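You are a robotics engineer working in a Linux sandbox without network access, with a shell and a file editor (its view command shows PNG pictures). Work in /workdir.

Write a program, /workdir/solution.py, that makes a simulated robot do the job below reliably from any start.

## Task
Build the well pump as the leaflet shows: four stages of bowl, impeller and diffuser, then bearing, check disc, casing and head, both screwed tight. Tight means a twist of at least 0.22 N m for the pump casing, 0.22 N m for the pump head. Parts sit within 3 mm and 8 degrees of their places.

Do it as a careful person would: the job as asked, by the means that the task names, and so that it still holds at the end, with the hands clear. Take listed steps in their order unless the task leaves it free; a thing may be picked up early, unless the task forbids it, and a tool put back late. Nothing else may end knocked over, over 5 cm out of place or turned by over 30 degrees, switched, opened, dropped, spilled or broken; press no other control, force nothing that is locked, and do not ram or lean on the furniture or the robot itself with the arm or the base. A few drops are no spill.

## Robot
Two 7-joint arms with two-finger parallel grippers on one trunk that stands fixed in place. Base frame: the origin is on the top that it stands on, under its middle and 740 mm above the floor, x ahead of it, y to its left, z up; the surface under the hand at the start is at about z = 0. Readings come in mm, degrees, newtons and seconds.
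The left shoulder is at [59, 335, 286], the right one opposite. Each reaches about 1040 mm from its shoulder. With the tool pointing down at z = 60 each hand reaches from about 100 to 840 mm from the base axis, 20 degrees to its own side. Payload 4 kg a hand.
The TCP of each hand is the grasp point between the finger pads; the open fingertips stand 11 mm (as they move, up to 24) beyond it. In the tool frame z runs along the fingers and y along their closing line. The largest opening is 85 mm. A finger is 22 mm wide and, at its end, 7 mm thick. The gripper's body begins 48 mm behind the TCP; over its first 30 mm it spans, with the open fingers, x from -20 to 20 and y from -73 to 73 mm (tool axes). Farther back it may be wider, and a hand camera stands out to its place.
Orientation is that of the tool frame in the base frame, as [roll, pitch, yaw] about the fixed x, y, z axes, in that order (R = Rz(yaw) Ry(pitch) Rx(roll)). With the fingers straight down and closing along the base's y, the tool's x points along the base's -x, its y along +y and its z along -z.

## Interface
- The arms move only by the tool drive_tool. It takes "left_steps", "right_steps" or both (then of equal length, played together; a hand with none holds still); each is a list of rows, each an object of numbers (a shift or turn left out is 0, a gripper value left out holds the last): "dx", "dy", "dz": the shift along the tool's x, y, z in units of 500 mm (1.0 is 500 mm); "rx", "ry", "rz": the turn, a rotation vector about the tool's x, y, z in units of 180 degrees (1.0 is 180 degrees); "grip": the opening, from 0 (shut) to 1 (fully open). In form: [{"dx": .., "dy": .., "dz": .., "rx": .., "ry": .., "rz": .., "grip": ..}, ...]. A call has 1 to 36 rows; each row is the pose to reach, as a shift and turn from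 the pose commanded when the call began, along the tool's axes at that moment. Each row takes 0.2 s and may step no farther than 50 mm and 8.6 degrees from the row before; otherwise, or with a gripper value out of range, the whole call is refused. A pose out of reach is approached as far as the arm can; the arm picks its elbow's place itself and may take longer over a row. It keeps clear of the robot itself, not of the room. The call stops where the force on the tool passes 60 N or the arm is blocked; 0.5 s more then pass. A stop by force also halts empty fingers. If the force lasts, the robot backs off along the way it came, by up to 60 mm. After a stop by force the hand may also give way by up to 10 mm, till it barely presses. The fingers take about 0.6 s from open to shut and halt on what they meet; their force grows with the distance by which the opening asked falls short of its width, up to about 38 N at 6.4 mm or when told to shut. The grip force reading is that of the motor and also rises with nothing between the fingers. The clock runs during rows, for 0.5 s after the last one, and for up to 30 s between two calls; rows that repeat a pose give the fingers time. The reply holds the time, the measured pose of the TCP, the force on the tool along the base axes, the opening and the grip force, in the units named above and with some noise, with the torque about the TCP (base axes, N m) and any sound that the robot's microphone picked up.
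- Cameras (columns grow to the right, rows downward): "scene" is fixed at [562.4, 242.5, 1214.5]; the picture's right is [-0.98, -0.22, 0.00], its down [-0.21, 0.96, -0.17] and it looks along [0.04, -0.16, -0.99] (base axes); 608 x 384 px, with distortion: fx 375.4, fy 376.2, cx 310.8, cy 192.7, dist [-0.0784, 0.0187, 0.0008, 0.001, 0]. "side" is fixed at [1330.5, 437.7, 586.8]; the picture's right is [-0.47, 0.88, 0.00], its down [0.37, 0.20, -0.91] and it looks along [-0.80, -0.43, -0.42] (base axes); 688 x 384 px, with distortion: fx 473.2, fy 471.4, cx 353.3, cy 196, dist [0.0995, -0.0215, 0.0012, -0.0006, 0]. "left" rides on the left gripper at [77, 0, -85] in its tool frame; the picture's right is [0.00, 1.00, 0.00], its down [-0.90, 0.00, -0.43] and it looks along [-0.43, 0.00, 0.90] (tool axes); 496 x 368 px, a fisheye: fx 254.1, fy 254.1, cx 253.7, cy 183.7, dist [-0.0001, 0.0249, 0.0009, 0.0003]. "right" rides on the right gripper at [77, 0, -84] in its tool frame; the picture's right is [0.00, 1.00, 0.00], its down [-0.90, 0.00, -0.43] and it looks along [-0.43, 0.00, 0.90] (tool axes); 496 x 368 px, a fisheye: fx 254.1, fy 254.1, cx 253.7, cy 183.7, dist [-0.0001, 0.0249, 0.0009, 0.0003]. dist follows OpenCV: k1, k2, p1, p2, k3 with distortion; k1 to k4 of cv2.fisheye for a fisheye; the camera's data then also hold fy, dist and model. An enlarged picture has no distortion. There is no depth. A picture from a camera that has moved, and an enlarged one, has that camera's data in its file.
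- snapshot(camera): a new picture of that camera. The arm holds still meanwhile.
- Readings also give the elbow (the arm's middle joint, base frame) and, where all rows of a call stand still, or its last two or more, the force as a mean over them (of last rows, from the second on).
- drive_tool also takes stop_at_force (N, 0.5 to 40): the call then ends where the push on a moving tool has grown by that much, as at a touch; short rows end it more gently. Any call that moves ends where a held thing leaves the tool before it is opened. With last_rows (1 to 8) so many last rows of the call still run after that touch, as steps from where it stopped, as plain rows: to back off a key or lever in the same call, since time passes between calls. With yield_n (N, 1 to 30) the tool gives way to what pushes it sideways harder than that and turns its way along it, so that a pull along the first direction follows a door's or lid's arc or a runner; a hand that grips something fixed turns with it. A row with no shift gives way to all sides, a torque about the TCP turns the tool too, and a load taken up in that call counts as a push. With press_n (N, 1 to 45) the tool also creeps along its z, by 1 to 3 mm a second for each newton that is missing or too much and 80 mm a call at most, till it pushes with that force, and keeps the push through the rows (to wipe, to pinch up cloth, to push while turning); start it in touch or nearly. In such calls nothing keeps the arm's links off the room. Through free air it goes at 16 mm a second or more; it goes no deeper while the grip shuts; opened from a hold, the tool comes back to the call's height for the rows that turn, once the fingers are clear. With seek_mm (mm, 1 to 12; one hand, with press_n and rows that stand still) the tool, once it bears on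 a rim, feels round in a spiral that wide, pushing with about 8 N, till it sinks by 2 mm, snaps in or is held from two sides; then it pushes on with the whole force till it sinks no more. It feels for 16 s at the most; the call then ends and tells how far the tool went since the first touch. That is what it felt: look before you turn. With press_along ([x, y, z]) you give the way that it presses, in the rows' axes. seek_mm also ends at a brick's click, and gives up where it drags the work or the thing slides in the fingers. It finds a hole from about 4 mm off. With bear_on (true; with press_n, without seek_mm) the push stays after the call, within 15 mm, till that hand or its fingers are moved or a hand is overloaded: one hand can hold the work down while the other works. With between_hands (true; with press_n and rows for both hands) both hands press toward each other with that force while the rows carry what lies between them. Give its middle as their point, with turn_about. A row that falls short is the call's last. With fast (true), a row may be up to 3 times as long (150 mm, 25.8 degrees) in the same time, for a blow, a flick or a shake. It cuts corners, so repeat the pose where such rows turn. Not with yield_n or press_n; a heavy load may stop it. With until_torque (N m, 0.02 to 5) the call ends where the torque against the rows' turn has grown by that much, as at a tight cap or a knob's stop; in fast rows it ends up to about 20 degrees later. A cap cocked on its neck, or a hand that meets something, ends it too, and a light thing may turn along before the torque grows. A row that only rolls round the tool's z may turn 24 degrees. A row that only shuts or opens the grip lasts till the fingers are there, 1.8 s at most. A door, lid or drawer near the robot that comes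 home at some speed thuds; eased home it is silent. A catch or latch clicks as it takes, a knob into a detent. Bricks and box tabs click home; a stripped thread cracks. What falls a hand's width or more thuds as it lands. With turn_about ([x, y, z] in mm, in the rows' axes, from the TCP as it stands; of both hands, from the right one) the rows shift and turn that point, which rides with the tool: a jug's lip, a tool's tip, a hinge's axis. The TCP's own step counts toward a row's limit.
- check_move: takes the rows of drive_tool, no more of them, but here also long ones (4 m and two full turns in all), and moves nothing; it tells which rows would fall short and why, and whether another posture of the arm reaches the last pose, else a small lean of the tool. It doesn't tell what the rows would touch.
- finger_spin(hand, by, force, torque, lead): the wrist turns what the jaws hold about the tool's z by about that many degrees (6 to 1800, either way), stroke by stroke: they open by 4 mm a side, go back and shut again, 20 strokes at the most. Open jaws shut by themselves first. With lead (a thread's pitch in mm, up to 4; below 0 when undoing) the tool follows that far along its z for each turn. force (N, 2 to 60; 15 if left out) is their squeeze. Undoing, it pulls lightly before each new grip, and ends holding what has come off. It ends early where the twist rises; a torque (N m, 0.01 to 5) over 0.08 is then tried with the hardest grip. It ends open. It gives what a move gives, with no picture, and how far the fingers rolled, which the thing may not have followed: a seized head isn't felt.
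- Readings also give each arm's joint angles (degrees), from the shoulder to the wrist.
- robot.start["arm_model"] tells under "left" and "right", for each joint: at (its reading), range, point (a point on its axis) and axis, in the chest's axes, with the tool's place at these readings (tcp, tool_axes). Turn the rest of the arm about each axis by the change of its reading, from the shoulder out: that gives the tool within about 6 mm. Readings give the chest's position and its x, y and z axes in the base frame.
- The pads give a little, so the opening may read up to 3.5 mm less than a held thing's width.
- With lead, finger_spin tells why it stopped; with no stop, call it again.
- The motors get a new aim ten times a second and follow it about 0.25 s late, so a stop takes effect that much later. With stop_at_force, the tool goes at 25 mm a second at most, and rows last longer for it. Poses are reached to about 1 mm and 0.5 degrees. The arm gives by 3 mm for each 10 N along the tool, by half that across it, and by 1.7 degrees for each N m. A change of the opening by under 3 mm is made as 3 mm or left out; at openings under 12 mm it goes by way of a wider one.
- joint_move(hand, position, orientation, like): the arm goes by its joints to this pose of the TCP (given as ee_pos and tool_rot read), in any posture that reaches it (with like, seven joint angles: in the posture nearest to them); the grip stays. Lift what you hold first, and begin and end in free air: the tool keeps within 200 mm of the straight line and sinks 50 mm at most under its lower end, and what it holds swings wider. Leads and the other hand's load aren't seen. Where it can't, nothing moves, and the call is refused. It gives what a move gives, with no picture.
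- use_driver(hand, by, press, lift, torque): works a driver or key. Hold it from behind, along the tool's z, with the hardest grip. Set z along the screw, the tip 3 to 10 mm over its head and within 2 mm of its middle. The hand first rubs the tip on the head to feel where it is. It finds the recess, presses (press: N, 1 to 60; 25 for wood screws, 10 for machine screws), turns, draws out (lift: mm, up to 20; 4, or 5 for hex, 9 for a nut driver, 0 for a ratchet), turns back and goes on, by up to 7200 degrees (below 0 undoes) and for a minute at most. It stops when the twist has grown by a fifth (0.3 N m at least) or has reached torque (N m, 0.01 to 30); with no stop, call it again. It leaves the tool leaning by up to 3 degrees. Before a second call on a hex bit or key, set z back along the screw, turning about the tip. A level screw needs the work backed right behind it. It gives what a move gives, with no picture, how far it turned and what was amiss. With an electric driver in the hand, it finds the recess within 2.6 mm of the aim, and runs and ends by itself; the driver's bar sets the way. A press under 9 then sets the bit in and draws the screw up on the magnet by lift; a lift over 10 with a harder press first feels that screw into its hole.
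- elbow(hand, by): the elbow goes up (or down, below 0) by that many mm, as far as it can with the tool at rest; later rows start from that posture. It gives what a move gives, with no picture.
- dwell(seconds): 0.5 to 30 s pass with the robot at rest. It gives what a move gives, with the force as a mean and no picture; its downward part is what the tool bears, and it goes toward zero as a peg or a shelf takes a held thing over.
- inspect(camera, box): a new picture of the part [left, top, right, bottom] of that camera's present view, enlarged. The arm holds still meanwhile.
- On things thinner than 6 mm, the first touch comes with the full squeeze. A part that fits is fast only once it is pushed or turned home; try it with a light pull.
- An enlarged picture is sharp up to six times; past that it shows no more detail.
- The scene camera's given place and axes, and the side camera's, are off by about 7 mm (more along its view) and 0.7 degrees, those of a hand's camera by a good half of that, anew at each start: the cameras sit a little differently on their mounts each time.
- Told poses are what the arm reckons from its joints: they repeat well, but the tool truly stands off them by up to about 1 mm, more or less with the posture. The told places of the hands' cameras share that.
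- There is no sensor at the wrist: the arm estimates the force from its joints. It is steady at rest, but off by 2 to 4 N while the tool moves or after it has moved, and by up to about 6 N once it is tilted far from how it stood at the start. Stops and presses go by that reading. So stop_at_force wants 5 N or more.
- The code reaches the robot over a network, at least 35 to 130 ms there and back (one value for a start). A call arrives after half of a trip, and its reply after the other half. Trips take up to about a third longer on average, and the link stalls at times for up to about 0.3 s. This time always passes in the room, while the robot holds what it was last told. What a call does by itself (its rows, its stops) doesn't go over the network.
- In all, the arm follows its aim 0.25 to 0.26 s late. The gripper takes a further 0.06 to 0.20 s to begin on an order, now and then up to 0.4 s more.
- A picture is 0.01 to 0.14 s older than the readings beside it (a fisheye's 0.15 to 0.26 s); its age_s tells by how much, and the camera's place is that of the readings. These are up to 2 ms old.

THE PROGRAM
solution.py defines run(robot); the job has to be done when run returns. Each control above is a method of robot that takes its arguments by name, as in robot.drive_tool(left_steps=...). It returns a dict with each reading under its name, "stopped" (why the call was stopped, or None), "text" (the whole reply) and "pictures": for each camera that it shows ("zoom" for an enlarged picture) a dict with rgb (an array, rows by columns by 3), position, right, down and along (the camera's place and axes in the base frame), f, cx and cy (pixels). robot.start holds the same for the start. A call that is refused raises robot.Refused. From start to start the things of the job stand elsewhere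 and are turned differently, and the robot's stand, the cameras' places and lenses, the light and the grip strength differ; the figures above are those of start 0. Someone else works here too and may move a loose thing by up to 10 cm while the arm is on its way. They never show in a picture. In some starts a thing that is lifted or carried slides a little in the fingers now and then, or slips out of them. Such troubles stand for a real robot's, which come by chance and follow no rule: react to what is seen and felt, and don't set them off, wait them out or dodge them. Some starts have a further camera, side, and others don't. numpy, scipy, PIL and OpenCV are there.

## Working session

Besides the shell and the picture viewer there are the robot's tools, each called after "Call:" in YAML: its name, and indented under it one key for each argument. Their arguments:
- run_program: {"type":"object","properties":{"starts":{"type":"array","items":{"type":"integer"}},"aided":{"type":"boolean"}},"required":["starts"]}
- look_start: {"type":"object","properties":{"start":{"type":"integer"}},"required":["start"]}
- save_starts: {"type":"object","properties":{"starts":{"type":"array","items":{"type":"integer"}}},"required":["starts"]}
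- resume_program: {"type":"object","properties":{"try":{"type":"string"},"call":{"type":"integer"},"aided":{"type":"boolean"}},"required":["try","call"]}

Start 0 reads:
time: 0.0
left_ee_pos: [431.8, 158.9, 333.8]
left_tool_rot: [-180.0, 0.0, -179.9]
left_ft_force: [0.0, 0.0, 0.0]
left_torque: [0.0, 0.0, 0.0]
left_finger_gap: 85.2
left_finger_force: 0.0
left_joint angles: [-5.8, 18.2, -42.2, 84.7, 12.3, 81.8, 143.2]
left_elbow: [186.0, 350.2, 687.0]
right_ee_pos: [409.4, -209.1, 391.4]
right_tool_rot: [-179.8, 0.0, -179.9]
right_ft_force: [0.0, 0.0, 0.0]
right_torque: [0.0, 0.0, 0.0]
right_finger_gap: 85.2
right_finger_force: 0.1
right_joint angles: [-30.3, 17.6, -68.3, 81.3, 16.5, 92.0, 143.7]
right_elbow: [160.2, -399.9, 688.7]
chest position: [-0.0, 0.2, 285.8]
chest axes: [[1.0, 0.0, 0.0], [0.0, 1.0, 0.0], [0.0, 0.0, 1.0]]
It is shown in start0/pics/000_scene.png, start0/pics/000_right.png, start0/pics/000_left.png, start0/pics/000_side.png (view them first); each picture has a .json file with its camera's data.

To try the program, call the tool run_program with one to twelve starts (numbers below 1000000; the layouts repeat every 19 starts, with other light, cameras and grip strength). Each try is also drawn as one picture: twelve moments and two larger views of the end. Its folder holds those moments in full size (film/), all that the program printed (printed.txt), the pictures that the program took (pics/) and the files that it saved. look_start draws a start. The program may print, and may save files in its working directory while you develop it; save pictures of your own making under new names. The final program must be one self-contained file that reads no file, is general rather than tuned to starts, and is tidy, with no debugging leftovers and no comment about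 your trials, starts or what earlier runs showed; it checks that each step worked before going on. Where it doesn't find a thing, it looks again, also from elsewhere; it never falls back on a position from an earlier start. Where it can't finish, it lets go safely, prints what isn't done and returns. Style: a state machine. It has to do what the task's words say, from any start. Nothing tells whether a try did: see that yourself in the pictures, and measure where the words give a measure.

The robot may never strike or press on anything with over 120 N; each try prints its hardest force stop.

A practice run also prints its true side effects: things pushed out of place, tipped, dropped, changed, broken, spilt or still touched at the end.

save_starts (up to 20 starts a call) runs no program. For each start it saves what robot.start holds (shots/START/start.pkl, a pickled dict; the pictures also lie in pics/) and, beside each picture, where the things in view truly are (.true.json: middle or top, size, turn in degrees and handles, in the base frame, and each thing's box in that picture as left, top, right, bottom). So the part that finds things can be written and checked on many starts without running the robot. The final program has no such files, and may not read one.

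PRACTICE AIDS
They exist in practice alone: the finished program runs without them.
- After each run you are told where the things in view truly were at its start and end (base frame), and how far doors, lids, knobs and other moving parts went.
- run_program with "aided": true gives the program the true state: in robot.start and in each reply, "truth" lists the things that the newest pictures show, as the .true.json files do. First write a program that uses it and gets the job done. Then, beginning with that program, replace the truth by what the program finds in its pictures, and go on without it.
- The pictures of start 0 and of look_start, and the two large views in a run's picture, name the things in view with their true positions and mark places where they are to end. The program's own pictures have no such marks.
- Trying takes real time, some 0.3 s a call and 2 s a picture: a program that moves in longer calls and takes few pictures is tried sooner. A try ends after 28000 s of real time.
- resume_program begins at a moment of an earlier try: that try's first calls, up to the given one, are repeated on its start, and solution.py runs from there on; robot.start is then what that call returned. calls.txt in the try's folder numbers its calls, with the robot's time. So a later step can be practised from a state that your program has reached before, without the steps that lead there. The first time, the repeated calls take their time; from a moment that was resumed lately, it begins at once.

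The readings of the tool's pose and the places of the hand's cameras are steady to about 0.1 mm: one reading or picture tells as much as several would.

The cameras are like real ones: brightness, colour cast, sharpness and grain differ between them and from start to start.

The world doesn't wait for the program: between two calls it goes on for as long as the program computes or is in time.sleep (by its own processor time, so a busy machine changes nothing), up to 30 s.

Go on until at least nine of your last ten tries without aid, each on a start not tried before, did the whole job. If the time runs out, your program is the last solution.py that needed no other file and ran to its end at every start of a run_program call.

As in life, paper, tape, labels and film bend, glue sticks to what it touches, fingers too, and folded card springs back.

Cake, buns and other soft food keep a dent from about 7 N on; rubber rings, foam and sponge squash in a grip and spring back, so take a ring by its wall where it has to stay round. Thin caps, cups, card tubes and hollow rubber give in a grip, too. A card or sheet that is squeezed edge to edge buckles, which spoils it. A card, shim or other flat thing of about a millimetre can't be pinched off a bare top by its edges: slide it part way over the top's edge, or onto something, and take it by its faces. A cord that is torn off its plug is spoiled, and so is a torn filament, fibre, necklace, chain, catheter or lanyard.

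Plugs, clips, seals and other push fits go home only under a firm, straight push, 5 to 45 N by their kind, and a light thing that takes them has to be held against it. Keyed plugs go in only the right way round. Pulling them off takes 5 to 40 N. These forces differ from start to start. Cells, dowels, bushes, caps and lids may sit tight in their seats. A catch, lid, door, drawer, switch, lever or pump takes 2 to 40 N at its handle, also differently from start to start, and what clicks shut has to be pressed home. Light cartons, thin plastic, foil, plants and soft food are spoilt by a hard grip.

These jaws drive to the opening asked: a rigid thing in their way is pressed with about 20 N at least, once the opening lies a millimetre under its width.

```bash
cd /workdir; ls -laR . | head -60; cat start0/pics/*.json; nproc; free -g; python3 -c "import cv2, scipy, numpy; print(cv2.__version__, scipy.__version__, numpy.__version__)"; pip list 2>/dev/null
```

```text
.:
total 16
drwxr-xr-x  4 agent agent 4096 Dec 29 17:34 .
drwxr-xr-x 22 root  root  4096 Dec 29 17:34 ..
drwxr-xr-x  2 agent agent 4096 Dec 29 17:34 pics
drwxr-xr-x  3 agent agent 4096 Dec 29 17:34 start0

./pics:
total 8
drwxr-xr-x 2 agent agent 4096 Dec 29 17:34 .
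drwxr-xr-x 4 agent agent 4096 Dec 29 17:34 ..

./start0:
total 12
drwxr-xr-x 3 agent agent 4096 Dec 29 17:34 .
drwxr-xr-x 4 agent agent 4096 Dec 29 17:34 ..
drwxr-xr-x 2 agent agent 4096 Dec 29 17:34 pics

./start0/pics:
total 1272
drwxr-xr-x 2 agent agent   4096 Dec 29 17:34 .
drwxr-xr-x 3 agent agent   4096 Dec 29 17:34 ..
-rw-r--r-- 1 agent agent    268 Jan  1  1970 000_left.json
-rw-r--r-- 1 agent agent 262729 Jan  1  1970 000_left.png
-rw-r--r-- 1 agent agent    271 Jan  1  1970 000_right.json
-rw-r--r-- 1 agent agent 237520 Jan  1  1970 000_right.png
-rw-r--r-- 1 agent agent    274 Jan  1  1970 000_scene.json
-rw-r--r-- 1 agent agent 320088 Jan  1  1970 000_scene.png
-rw-r--r-- 1 agent agent    273 Jan  1  1970 000_side.json
-rw-r--r-- 1 agent agent 449742 Jan  1  1970 000_side.png
{"position": [355.8, 159.0, 418.1], "right": [-0.0033, 1.0, 0.0013], "down": [0.9038, 0.0024, 0.4279], "along": [0.4279, 0.0026, -0.9038], "f": 254.1, "cx": 253.7, "cy": 183.7, "fy": 254.1, "dist": [-0.0001, 0.0249, 0.0009, 0.0003], "model": "fisheye", "age_s": 0.218}{"position": [333.2, -208.7, 476.6], "right": [-0.0031, 1.0, -0.0024], "down": [0.9035, 0.0038, 0.4287], "along": [0.4287, -0.0008, -0.9034], "f": 254.1, "cx": 253.7, "cy": 183.7, "fy": 254.1, "dist": [-0.0001, 0.0249, 0.0009, 0.0003], "model": "fisheye", "age_s": 0.175}{"position": [562.4, 242.5, 1214.5], "right": [-0.9761, -0.2174, 0.0], "down": [-0.2144, 0.9627, -0.1653], "along": [0.0359, -0.1614, -0.9862], "f": 375.4, "cx": 310.8, "cy": 192.7, "fy": 376.2, "dist": [-0.0784, 0.0187, 0.0008, 0.001, 0], "model": "radial", "age_s": 0.065}{"position": [1330.5, 437.7, 586.8], "right": [-0.4696, 0.8829, 0.0], "down": [0.3666, 0.195, -0.9097], "along": [-0.8031, -0.4272, -0.4153], "f": 473.2, "cx": 353.3, "cy": 196.0, "fy": 471.4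, "dist": [0.0995, -0.0215, 0.0012, -0.0006, 0], "model": "radial", "age_s": 0.08}2
               total        used        free      shared  buff/cache   available
Mem:               3           0           3           0           0           3
Swap:              0           0           0
4.12.0 1.16.1 2.3.5
```

View /workdir/start0/pics/000_scene.png

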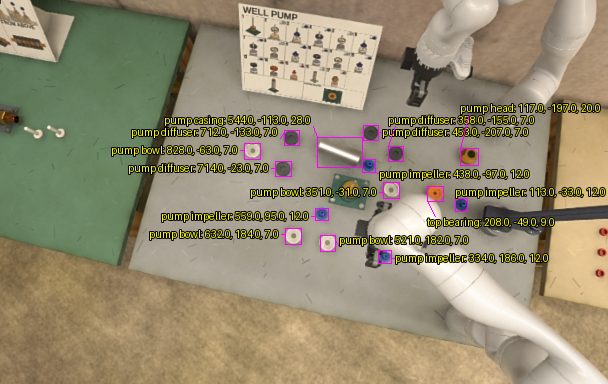

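View /workdir/start0/pics/000_right.png

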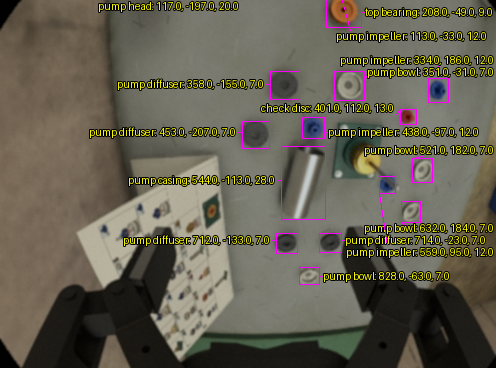

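View /workdir/start0/pics/000_left.png

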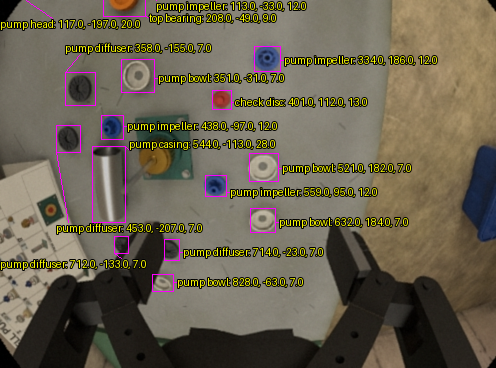

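View /workdir/start0/pics/000_side.png

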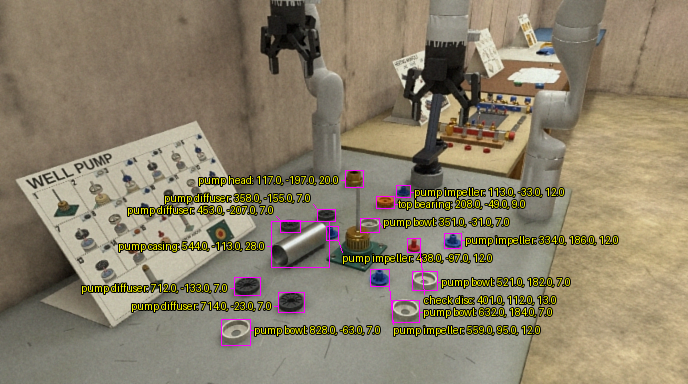

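Call:
save_starts:
  starts: [0,1,2,3,4,5,6,7,8,9,10,11,12,13,14,15,16,17,18]

```text
shots/0: start.pkl, pics/000_scene.true.json, pics/000_right.true.json, pics/000_left.true.json, pics/000_side.true.json
shots/1: start.pkl, pics/000_scene.true.json, pics/000_right.true.json, pics/000_left.true.json, pics/000_side.true.json
shots/2: start.pkl, pics/000_scene.true.json, pics/000_right.true.json, pics/000_left.true.json, pics/000_side.true.json
shots/3: start.pkl, pics/000_scene.true.json, pics/000_right.true.json, pics/000_left.true.json, pics/000_side.true.json
shots/4: start.pkl, pics/000_scene.true.json, pics/000_right.true.json, pics/000_left.true.json, pics/000_side.true.json
shots/5: start.pkl, pics/000_scene.true.json, pics/000_right.true.json, pics/000_left.true.json, pics/000_side.true.json
shots/6: start.pkl, pics/000_scene.true.json, pics/000_right.true.json, pics/000_left.true.json, pics/000_side.true.json
shots/7: start.pkl, pics/000_scene.true.json, pics/000_right.true.json, pics/000_left.true.json, pics/000_side.true.json
shots/8: start.pkl, pics/000_scene.true.json, pics/000_right.true.json, pics/000_left.true.json, pics/000_side.true.json
shots/9: start.pkl, pics/000_scene.true.json, pics/000_right.true.json, pics/000_left.true.json, pics/000_side.true.json
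shots/10: start.pkl, pics/000_scene.true.json, pics/000_right.true.json, pics/000_left.true.json, pics/000_side.true.json
shots/11: start.pkl, pics/000_scene.true.json, pics/000_right.true.json, pics/000_left.true.json, pics/000_side.true.json
shots/12: start.pkl, pics/000_scene.true.json, pics/000_right.true.json, pics/000_left.true.json, pics/000_side.true.json
shots/13: start.pkl, pics/000_scene.true.json, pics/000_right.true.json, pics/000_left.true.json, pics/000_side.true.json
shots/14: start.pkl, pics/000_scene.true.json, pics/000_right.true.json, pics/000_left.true.json, pics/000_side.true.json
shots/15: start.pkl, pics/000_scene.true.json, pics/000_right.true.json, pics/000_left.true.json, pics/000_side.true.json
shots/16: start.pkl, pics/000_scene.true.json, pics/000_right.true.json, pics/000_left.true.json, pics/000_side.true.json
shots/17: start.pkl, pics/000_scene.true.json, pics/000_right.true.json, pics/000_left.true.json, pics/000_side.true.json
shots/18: start.pkl, pics/000_scene.true.json, pics/000_right.true.json, pics/000_left.true.json, pics/000_side.true.json
```

```bash
cd /workdir; ls -la shots/0 shots/0/pics; cat shots/0/pics/000_scene.true.json; echo; python3 -c "
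import pickle,pprint
d=pickle.load(open('shots/0/start.pkl','rb'))
for k,v in d.items():
    if k=='pictures':
        for c,p in v.items():
            print(c,{kk:(vv if kk!='rgb' else vv.shape) for kk,vv in p.items()})
    else:
        print(k,':',v)
"
```

```text
shots/0:
total 2548
drwxr-xr-x  3 agent agent    4096 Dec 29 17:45 .
drwxr-xr-x 21 agent agent    4096 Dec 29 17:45 ..
drwxr-xr-x  2 agent agent    4096 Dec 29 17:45 pics
-rw-r--r--  1 agent agent 2593574 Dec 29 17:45 start.pkl

shots/0/pics:
total 1232
drwxr-xr-x 2 agent agent   4096 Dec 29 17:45 .
drwxr-xr-x 3 agent agent   4096 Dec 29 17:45 ..
-rw-r--r-- 1 agent agent    268 Jan  1  1970 000_left.json
-rw-r--r-- 1 agent agent 242273 Jan  1  1970 000_left.png
-rw-r--r-- 1 agent agent   2672 Jan  1  1970 000_left.true.json
-rw-r--r-- 1 agent agent    271 Jan  1  1970 000_right.json
-rw-r--r-- 1 agent agent 215183 Jan  1  1970 000_right.png
-rw-r--r-- 1 agent agent   2681 Jan  1  1970 000_right.true.json
-rw-r--r-- 1 agent agent    274 Jan  1  1970 000_scene.json
-rw-r--r-- 1 agent agent 306723 Jan  1  1970 000_scene.png
-rw-r--r-- 1 agent agent   2658 Jan  1  1970 000_scene.true.json
-rw-r--r-- 1 agent agent    273 Jan  1  1970 000_side.json
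-rw-r--r-- 1 agent agent 447756 Jan  1  1970 000_side.png
-rw-r--r-- 1 agent agent   2687 Jan  1  1970 000_side.true.json
{"time_s": 0.0, "things": [{"name": "pump bowl", "centre": [521.0, 182.0, 7.0], "size": [50.0, 50.0, 14.0], "yaw": -170.0, "tilt": 0, "foot_top_z": [0.0, 14.0], "box": [320, 235, 335, 251]}, {"name": "pump impeller", "centre": [334.0, 186.0, 12.0], "size": [41.0, 41.0, 25.0], "yaw": -36.0, "tilt": 0, "foot_top_z": [0.0, 25.0], "box": [378, 250, 391, 263]}, {"name": "pump diffuser", "centre": [714.0, -23.0, 7.0], "size": [50.0, 50.0, 14.0], "yaw": -82.0, "tilt": 0, "foot_top_z": [0.0, 14.0], "box": [275, 161, 291, 176]}, {"name": "pump bowl", "centre": [632.0, 184.0, 7.0], "size": [50.0, 50.0, 14.0], "yaw": -127.0, "tilt": 0, "foot_top_z": [0.0, 14.0], "box": [285, 228, 301, 244]}, {"name": "pump impeller", "centre": [113.0, -33.0, 12.0], "size": [41.0, 41.0, 25.0], "yaw": 24.0, "tilt": 0, "foot_top_z": [0.0, 25.0], "box": [455, 198, 467, 211]}, {"name": "pump diffuser", "centre": [453.0, -207.0, 7.0], "size": [50.0, 50.0, 14.0], "yaw": -106.0, "tilt": 0, "foot_top_z": [0.0, 14.0], "box": [363, 125, 378, 140]}, {"name": "pump bowl", "centre": [351.0, -31.0, 7.0], "size": [50.0, 50.0, 14.0], "yaw": -29.0, "tilt": 0, "foot_top_z": [0.0, 14.0], "box": [383, 182, 399, 198]}, {"name": "pump impeller", "centre": [438.0, -97.0, 12.0], "size": [41.0, 41.0, 25.0], "yaw": -120.0, "tilt": 0, "foot_top_z": [0.0, 25.0], "box": [362, 159, 375, 172]}, {"name": "pump diffuser", "centre": [358.0, -155.0, 7.0], "size": [50.0, 50.0, 14.0], "yaw": -94.0, "tilt": 0, "foot_top_z": [0.0, 14.0], "box": [388, 146, 403, 161]}, {"name": "pump bowl", "centre": [828.0, -63.0, 7.0], "size": [50.0, 50.0, 14.0], "yaw": -130.0, "tilt": 0, "foot_top_z": [0.0, 14.0], "box": [244, 143, 260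, 159]}, {"name": "pump impeller", "centre": [559.0, 95.0, 12.0], "size": [41.0, 41.0, 25.0], "yaw": 5.0, "tilt": 0, "foot_top_z": [0.0, 25.0], "box": [315, 208, 328, 220]}, {"name": "pump diffuser", "centre": [712.0, -133.0, 7.0], "size": [50.0, 50.0, 14.0], "yaw": 78.0, "tilt": 0, "foot_top_z": [0.0, 14.0], "box": [284, 130, 299, 145]}, {"name": "top bearing", "centre": [208.0, -49.0, 9.0], "size": [50.0, 50.0, 17.0], "yaw": -133.0, "tilt": 0, "foot_top_z": [0.0, 17.0], "box": [427, 186, 443, 201]}, {"name": "check disc", "centre": [401.0, 112.0, 13.0], "size": [30.0, 30.0, 26.0], "yaw": 121.0, "tilt": 0, "foot_top_z": [0.0, 26.0]}, {"name": "pump casing", "centre": [544.0, -113.0, 28.0], "size": [56.0, 56.0, 136.0], "yaw": -10.0, "tilt": 90, "foot_top_z": [0.0, 56.0], "box": [317, 137, 362, 167]}, {"name": "pump head", "centre": [117.0, -197.0, 20.0], "size": [56.0, 56.0, 40.0], "yaw": -75.0, "tilt": 0, "foot_top_z": [0.0, 40.0], "box": [460, 148, 478, 165]}]}
stopped : None
text : time: 0.0
left_ee_pos: [431.8, 158.9, 333.8]
left_tool_rot: [-180.0, 0.0, -179.9]
left_ft_force: [0.0, 0.0, 0.0]
left_torque: [0.0, 0.0, 0.0]
left_finger_gap: 85.2
left_finger_force: 0.0
left_joint angles: [-5.8, 18.2, -42.2, 84.7, 12.3, 81.8, 143.2]
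left_elbow: [186.0, 350.2, 687.0]
right_ee_pos: [409.4, -209.1, 391.4]
right_tool_rot: [-179.8, 0.0, -179.9]
right_ft_force: [0.0, 0.0, 0.0]
right_torque: [0.0, 0.0, 0.0]
right_finger_gap: 85.2
right_finger_force: 0.1
right_joint angles: [-30.3, 17.6, -68.3, 81.3, 16.5, 92.0, 143.7]
right_elbow: [160.2, -399.9, 688.7]
chest position: [-0.0, 0.2, 285.8]
chest axes: [[1.0, 0.0, 0.0], [0.0, 1.0, 0.0], [0.0, 0.0, 1.0]]
time : 0.0
left_ee_pos : [431.8, 158.9, 333.8]
left_tool_rot : [-180.0, 0.0, -179.9]
left_ft_force : [0.0, 0.0, 0.0]
left_torque : [0.0, 0.0, 0.0]
left_finger_gap : 85.2
left_finger_force : 0.0
left_joint angles : [-5.8, 18.2, -42.2, 84.7, 12.3, 81.8, 143.2]
left_elbow : [186.0, 350.2, 687.0]
right_ee_pos : [409.4, -209.1, 391.4]
right_tool_rot : [-179.8, 0.0, -179.9]
right_ft_force : [0.0, 0.0, 0.0]
right_torque : [0.0, 0.0, 0.0]
right_finger_gap : 85.2
right_finger_force : 0.1
right_joint angles : [-30.3, 17.6, -68.3, 81.3, 16.5, 92.0, 143.7]
right_elbow : [160.2, -399.9, 688.7]
chest position : [-0.0, 0.2, 285.8]
chest axes : [[1.0, 0.0, 0.0], [0.0, 1.0, 0.0], [0.0, 0.0, 1.0]]
scene {'position': array([ 562.4,  242.5, 1214.5]), 'right': array([-0.9761, -0.2174,  0.    ]), 'down': array([-0.2144,  0.9627, -0.1653]), 'along': array([ 0.0359, -0.1614, -0.9862]), 'f': 375.4, 'cx': 310.8, 'cy': 192.7, 'fy': 376.2, 'dist': array([-0.0784,  0.0187,  0.0008,  0.001 ,  0.    ]), 'model': 'radial', 'age_s': 0.065, 'rgb': (384, 608, 3)}
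right {'position': array([ 333.2, -208.7,  476.6]), 'right': array([-0.0031,  1.    , -0.0024]), 'down': array([0.9035, 0.0038, 0.4287]), 'along': array([ 4.287e-01, -8.000e-04, -9.034e-01]), 'f': 254.1, 'cx': 253.7, 'cy': 183.7, 'fy': 254.1, 'dist': array([-0.0001,  0.0249,  0.0009,  0.0003]), 'model': 'fisheye', 'age_s': 0.175, 'rgb': (368, 496, 3)}
left {'position': array([355.8, 159. , 418.1]), 'right': array([-0.0033,  1.    ,  0.0013]), 'down': array([0.9038, 0.0024, 0.4279]), 'along': array([ 0.4279,  0.0026, -0.9038]), 'f': 254.1, 'cx': 253.7, 'cy': 183.7, 'fy': 254.1, 'dist': array([-0.0001,  0.0249,  0.0009,  0.0003]), 'model': 'fisheye', 'age_s': 0.218, 'rgb': (368, 496, 3)}
side {'position': array([1330.5,  437.7,  586.8]), 'right': array([-0.4696,  0.8829,  0.    ]), 'down': array([ 0.3666,  0.195 , -0.9097]), 'along': array([-0.8031, -0.4272, -0.4153]), 'f': 473.2, 'cx': 353.3, 'cy': 196.0, 'fy': 471.4, 'dist': array([ 0.0995, -0.0215,  0.0012, -0.0006,  0.    ]), 'model': 'radial', 'age_s': 0.08, 'rgb': (384, 688, 3)}
arm_model : {'left': {'at': [-5.83, 18.24, -42.2, 84.69, 12.26, 81.82, 143.25], 'range': [[-175.0, 175.0], [-126.0, 126.0], [-175.0, 175.0], [2.0, 145.0], [-175.0, 175.0], [-117.0, 117.0], [-175.0, 175.0]], 'point': [[60.0, 330.0, -128.3], [59.5, 335.3, 0.0], [124.3, 348.4, 199.8], [186.3, 350.0, 401.0], [348.1, 221.6, 372.5], [432.1, 158.8, 357.4], [431.9, 158.7, 190.0]], 'axis': [[0.0, 0.0, -1.0], [-0.1016, 0.9948, 0.0], [0.3114, 0.0318, 0.9498], [0.5595, 0.8017, -0.2103], [0.7937, -0.5913, -0.1429], [0.5974, 0.8019, -0.0001], [-0.0006, 0.0003, -1.0]], 'slides': [False, False, False, False, False, False, False], 'tcp': [431.8, 158.8, 47.9], 'tool_axes': [[-1.0, -0.0012, 0.0006], [-0.0012, 1.0, 0.0003], [-0.0006, 0.0003, -1.0]]}, 'right': {'at':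 [-30.32, 17.63, -68.27, 81.29, 16.52, 92.0, 143.66], 'range': [[-175.0, 175.0], [-126.0, 126.0], [-175.0, 175.0], [2.0, 145.0], [-175.0, 175.0], [-117.0, 117.0], [-175.0, 175.0]], 'point': [[60.0, -330.0, -128.3], [57.3, -334.6, 0.0], [109.1, -372.3, 200.5], [160.4, -399.6, 402.8], [324.3, -271.0, 411.6], [409.4, -208.0, 415.1], [409.4, -208.4, 247.7]], 'axis': [[0.0, 0.0, 1.0], [0.5048, 0.8632, 0.0], [-0.2614, 0.1529, -0.9531], [-0.5773, 0.7666, 0.2813], [-0.8042, -0.5934, -0.0334], [-0.5936, 0.8047, -0.003], [-0.0006, 0.0034, 1.0]], 'slides': [False, False, False, False, False, False, False], 'tcp': [409.5, -208.9, 105.6], 'tool_axes': [[-1.0, -0.0013, -0.0006], [-0.0013, 1.0, -0.0034], [0.0006, -0.0034, -1.0]]}}
```

View /workdir/shots/0/pics/000_side.png

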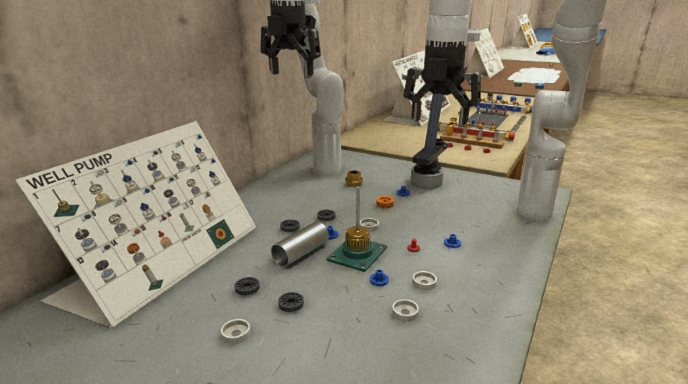

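```bash
cd /workdir; mkdir -p tmp; cat > tmp/mont.py <<'E'
import pickle, numpy as np, cv2, json
ims=[]
for s in range(19):
    d=pickle.load(open(f'shots/{s}/start.pkl','rb'))
    print(s,[k for k in d if isinstance(d[k],dict) and 'rgb' in d[k]], d['left_ee_pos'],d['left_tool_rot'],d['right_ee_pos'],d['right_tool_rot'],d['chest position'], d['scene']['position'], d['scene']['rgb'].shape, d['left']['rgb'].shape, d['left']['f'], d['arm_model']['left']['point'][0])
    im=d['scene']['rgb'][:,:,::-1].copy()
    im=cv2.resize(im,(608,384))
    cv2.putText(im,str(s),(10,30),0,1,(0,0,255),2)
    ims.append(im)
ims.append(ims[0]*0)
for k in range(0,18,9):
    cv2.imwrite(f'tmp/m{k}.png',np.vstack([np.hstack(ims[k+3*i:k+3*i+3]) for i in range(3)]))
E
python3 tmp/mont.py
```

```text
Traceback (most recent call last):
  File "/workdir/tmp/mont.py", line 5, in <module>
    print(s,[k for k in d if isinstance(d[k],dict) and 'rgb' in d[k]], d['left_ee_pos'],d['left_tool_rot'],d['right_ee_pos'],d['right_tool_rot'],d['chest position'], d['scene']['position'], d['scene']['rgb'].shape, d['left']['rgb'].shape, d['left']['f'], d['arm_model']['left']['point'][0])
                                                                                                                                                                      ~^^^^^^^^^
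KeyError: 'scene'
```

View /workdir/tmp/m0.png

```text
The path /workdir/tmp/m0.png does not exist. Please provide a valid path.
```

View /workdir/tmp/m9.png

```text
The path /workdir/tmp/m9.png does not exist. Please provide a valid path.
```

```bash
cd /workdir; cat > tmp/mont.py <<'E'
import pickle, numpy as np, cv2, json
ims=[]
for s in range(19):
    d=pickle.load(open(f'shots/{s}/start.pkl','rb'))
    P=d['pictures']
    print(s,list(P), d['left_ee_pos'],d['left_tool_rot'],d['right_ee_pos'],d['right_tool_rot'],d['chest position'], P['scene']['position'], P['scene']['rgb'].shape, P['left']['rgb'].shape, P['left']['f'], d['arm_model']['left']['point'][0])
    im=P['scene']['rgb'][:,:,::-1].copy()
    im=cv2.resize(im,(608,384))
    cv2.putText(im,str(s),(10,30),0,1,(0,0,255),2)
    ims.append(im)
ims.append(ims[0]*0)
for k in range(0,18,9):
    cv2.imwrite(f'tmp/m{k}.png',np.vstack([np.hstack(ims[k+3*i:k+3*i+3]) for i in range(3)]))
E
python3 tmp/mont.py
```

```text
0 ['scene', 'right', 'left', 'side'] [431.8, 158.9, 333.8] [-180.0, 0.0, -179.9] [409.4, -209.1, 391.4] [-179.8, 0.0, -179.9] [-0.0, 0.2, 285.8] [ 562.4  242.5 1214.5] (384, 608, 3) (368, 496, 3) 254.1 [60.0, 330.0, -128.3]
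1 ['scene', 'right', 'left', 'side'] [460.0, -10.4, 414.3] [180.0, 0.0, -180.0] [426.5, -473.7, 387.6] [180.0, 0.0, 180.0] [0.1, 0.0, 285.8] [ -27.2  -51.2 1142.2] (384, 608, 3) (368, 496, 3) 254.1 [60.0, 330.0, -128.3]
2 ['scene', 'right', 'left', 'side'] [539.9, 59.9, 357.3] [180.0, 0.0, 180.0] [296.3, -230.8, 417.6] [180.0, 0.0, -179.9] [0.0, -0.1, 285.8] [ -56.7 -104.8 1162.5] (384, 608, 3) (368, 496, 3) 254.1 [60.0, 330.0, -128.3]
3 ['scene', 'right', 'left', 'side'] [336.9, 168.1, 458.2] [-180.0, 0.0, -180.0] [422.2, -183.0, 379.3] [180.0, 0.1, 179.9] [-0.1, -0.1, 285.8] [ 610.7  145.3 1166. ] (384, 608, 3) (368, 496, 3) 254.1 [60.0, 330.0, -128.3]
4 ['scene', 'right', 'left', 'side'] [451.6, 86.1, 334.1] [180.0, 0.0, -180.0] [404.5, -218.1, 369.9] [-180.0, 0.0, -179.9] [-0.1, 0.2, 286.0] [  29.4 -198.6 1146.7] (384, 608, 3) (368, 496, 3) 254.1 [60.0, 330.0, -128.3]
5 ['scene', 'right', 'left', 'side'] [338.8, 161.8, 421.1] [180.0, 0.0, -180.0] [357.6, -116.9, 450.6] [-179.9, 0.0, 179.9] [-0.1, 0.1, 285.9] [ 638.3  -69.7 1193.7] (384, 608, 3) (368, 496, 3) 254.1 [60.0, 330.0, -128.3]
6 ['scene', 'right', 'left', 'side'] [419.8, 187.8, 361.4] [-180.0, 0.1, -179.9] [347.7, -144.1, 412.7] [-179.9, -0.1, -179.9] [0.0, -0.0, 285.7] [ 460.1   25.9 1187.2] (384, 608, 3) (368, 496, 3) 254.1 [60.0, 330.0, -128.3]
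7 ['scene', 'right', 'left', 'side'] [361.1, 105.5, 360.1] [180.0, 0.0, -179.9] [340.4, -160.9, 416.9] [180.0, 0.2, -179.9] [-0.1, -0.0, 285.8] [ -33.4  -40.2 1123. ] (384, 608, 3) (368, 496, 3) 254.1 [60.0, 330.0, -128.3]
8 ['scene', 'right', 'left', 'side'] [437.4, 449.1, 369.5] [179.9, 0.0, 179.9] [458.9, -26.7, 406.9] [-180.0, 0.0, -180.0] [0.0, -0.3, 285.9] [ -88.6  -20.2 1145.6] (384, 608, 3) (368, 496, 3) 254.1 [60.0, 330.0, -128.3]
9 ['scene', 'right', 'left', 'side'] [393.2, 238.3, 377.2] [180.0, 0.0, -180.0] [354.2, -127.1, 379.3] [180.0, 0.1, 180.0] [-0.0, -0.1, 285.7] [-135.   220.5 1485.6] (384, 608, 3) (368, 496, 3) 254.1 [60.0, 330.0, -128.3]
10 ['scene', 'right', 'left', 'side'] [340.1, 159.9, 455.2] [-179.9, 0.0, 180.0] [341.0, -159.7, 406.7] [180.0, 0.0, 179.9] [0.1, -0.0, 285.7] [ 612.6  -38.6 1205.9] (384, 608, 3) (368, 496, 3) 254.1 [60.0, 330.0, -128.3]
11 ['scene', 'right', 'left', 'side'] [365.7, 87.7, 372.8] [-180.0, 0.0, -180.0] [354.2, -292.8, 410.0] [180.0, 0.0, -179.5] [-0.1, -0.0, 285.7] [  89.6 -138.3 1198.3] (384, 608, 3) (368, 496, 3) 254.1 [60.0, 330.0, -128.3]
12 ['scene', 'right', 'left', 'side'] [307.4, 216.7, 436.8] [-180.0, 0.0, 180.0] [456.2, -53.3, 399.0] [-180.0, 0.0, -179.9] [-0.1, 0.1, 285.6] [  11.  -118.7 1118. ] (384, 608, 3) (368, 496, 3) 254.1 [60.0, 330.0, -128.3]
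13 ['scene', 'right', 'left', 'side'] [346.7, 146.0, 385.5] [180.0, 0.0, -179.9] [433.8, -152.3, 360.8] [180.0, 0.0, 180.0] [-0.1, -0.0, 285.9] [-162.4  -37.  1465. ] (384, 608, 3) (368, 496, 3) 254.1 [60.0, 330.0, -128.3]
14 ['scene', 'right', 'left', 'side'] [452.5, 80.8, 380.2] [-180.0, 0.0, 180.0] [333.3, -174.6, 405.6] [-179.8, 0.0, -179.8] [0.2, 0.1, 285.9] [6.7260e+02 1.2000e+00 1.4755e+03] (384, 608, 3) (368, 496, 3) 254.1 [60.0, 330.0, -128.3]
15 ['scene', 'right', 'left', 'side'] [338.0, 311.0, 408.0] [-180.0, -0.1, -179.9] [455.8, -66.7, 376.6] [179.9, 0.0, 179.8] [-0.1, 0.0, 285.7] [ 175.1   24.9 1159.1] (384, 608, 3) (368, 496, 3) 254.1 [60.0, 330.0, -128.3]
16 ['scene', 'right', 'left', 'side'] [335.5, 170.0, 443.0] [179.9, -0.1, -180.0] [357.0, -119.5, 396.1] [-180.0, 0.0, 180.0] [-0.1, 0.1, 286.0] [ 526.1  283.7 1183.9] (384, 608, 3) (368, 496, 3) 254.1 [60.0, 330.0, -128.3]
17 ['scene', 'right', 'left', 'side'] [326.7, 187.0, 461.6] [-180.0, 0.0, 180.0] [357.3, -116.9, 438.4] [180.0, 0.0, -180.0] [-0.0, 0.0, 285.7] [ 452.4  445.4 1513.1] (384, 608, 3) (368, 496, 3) 254.1 [60.0, 330.0, -128.3]
18 ['scene', 'right', 'left', 'side'] [355.3, 122.9, 410.6] [180.0, 0.0, 180.0] [346.6, -146.1, 407.2] [180.0, 0.0, -179.9] [-0.0, 0.1, 285.9] [-140.2  -36.9 1148.6] (384, 608, 3) (368, 496, 3) 254.1 [60.0, 330.0, -128.3]
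```

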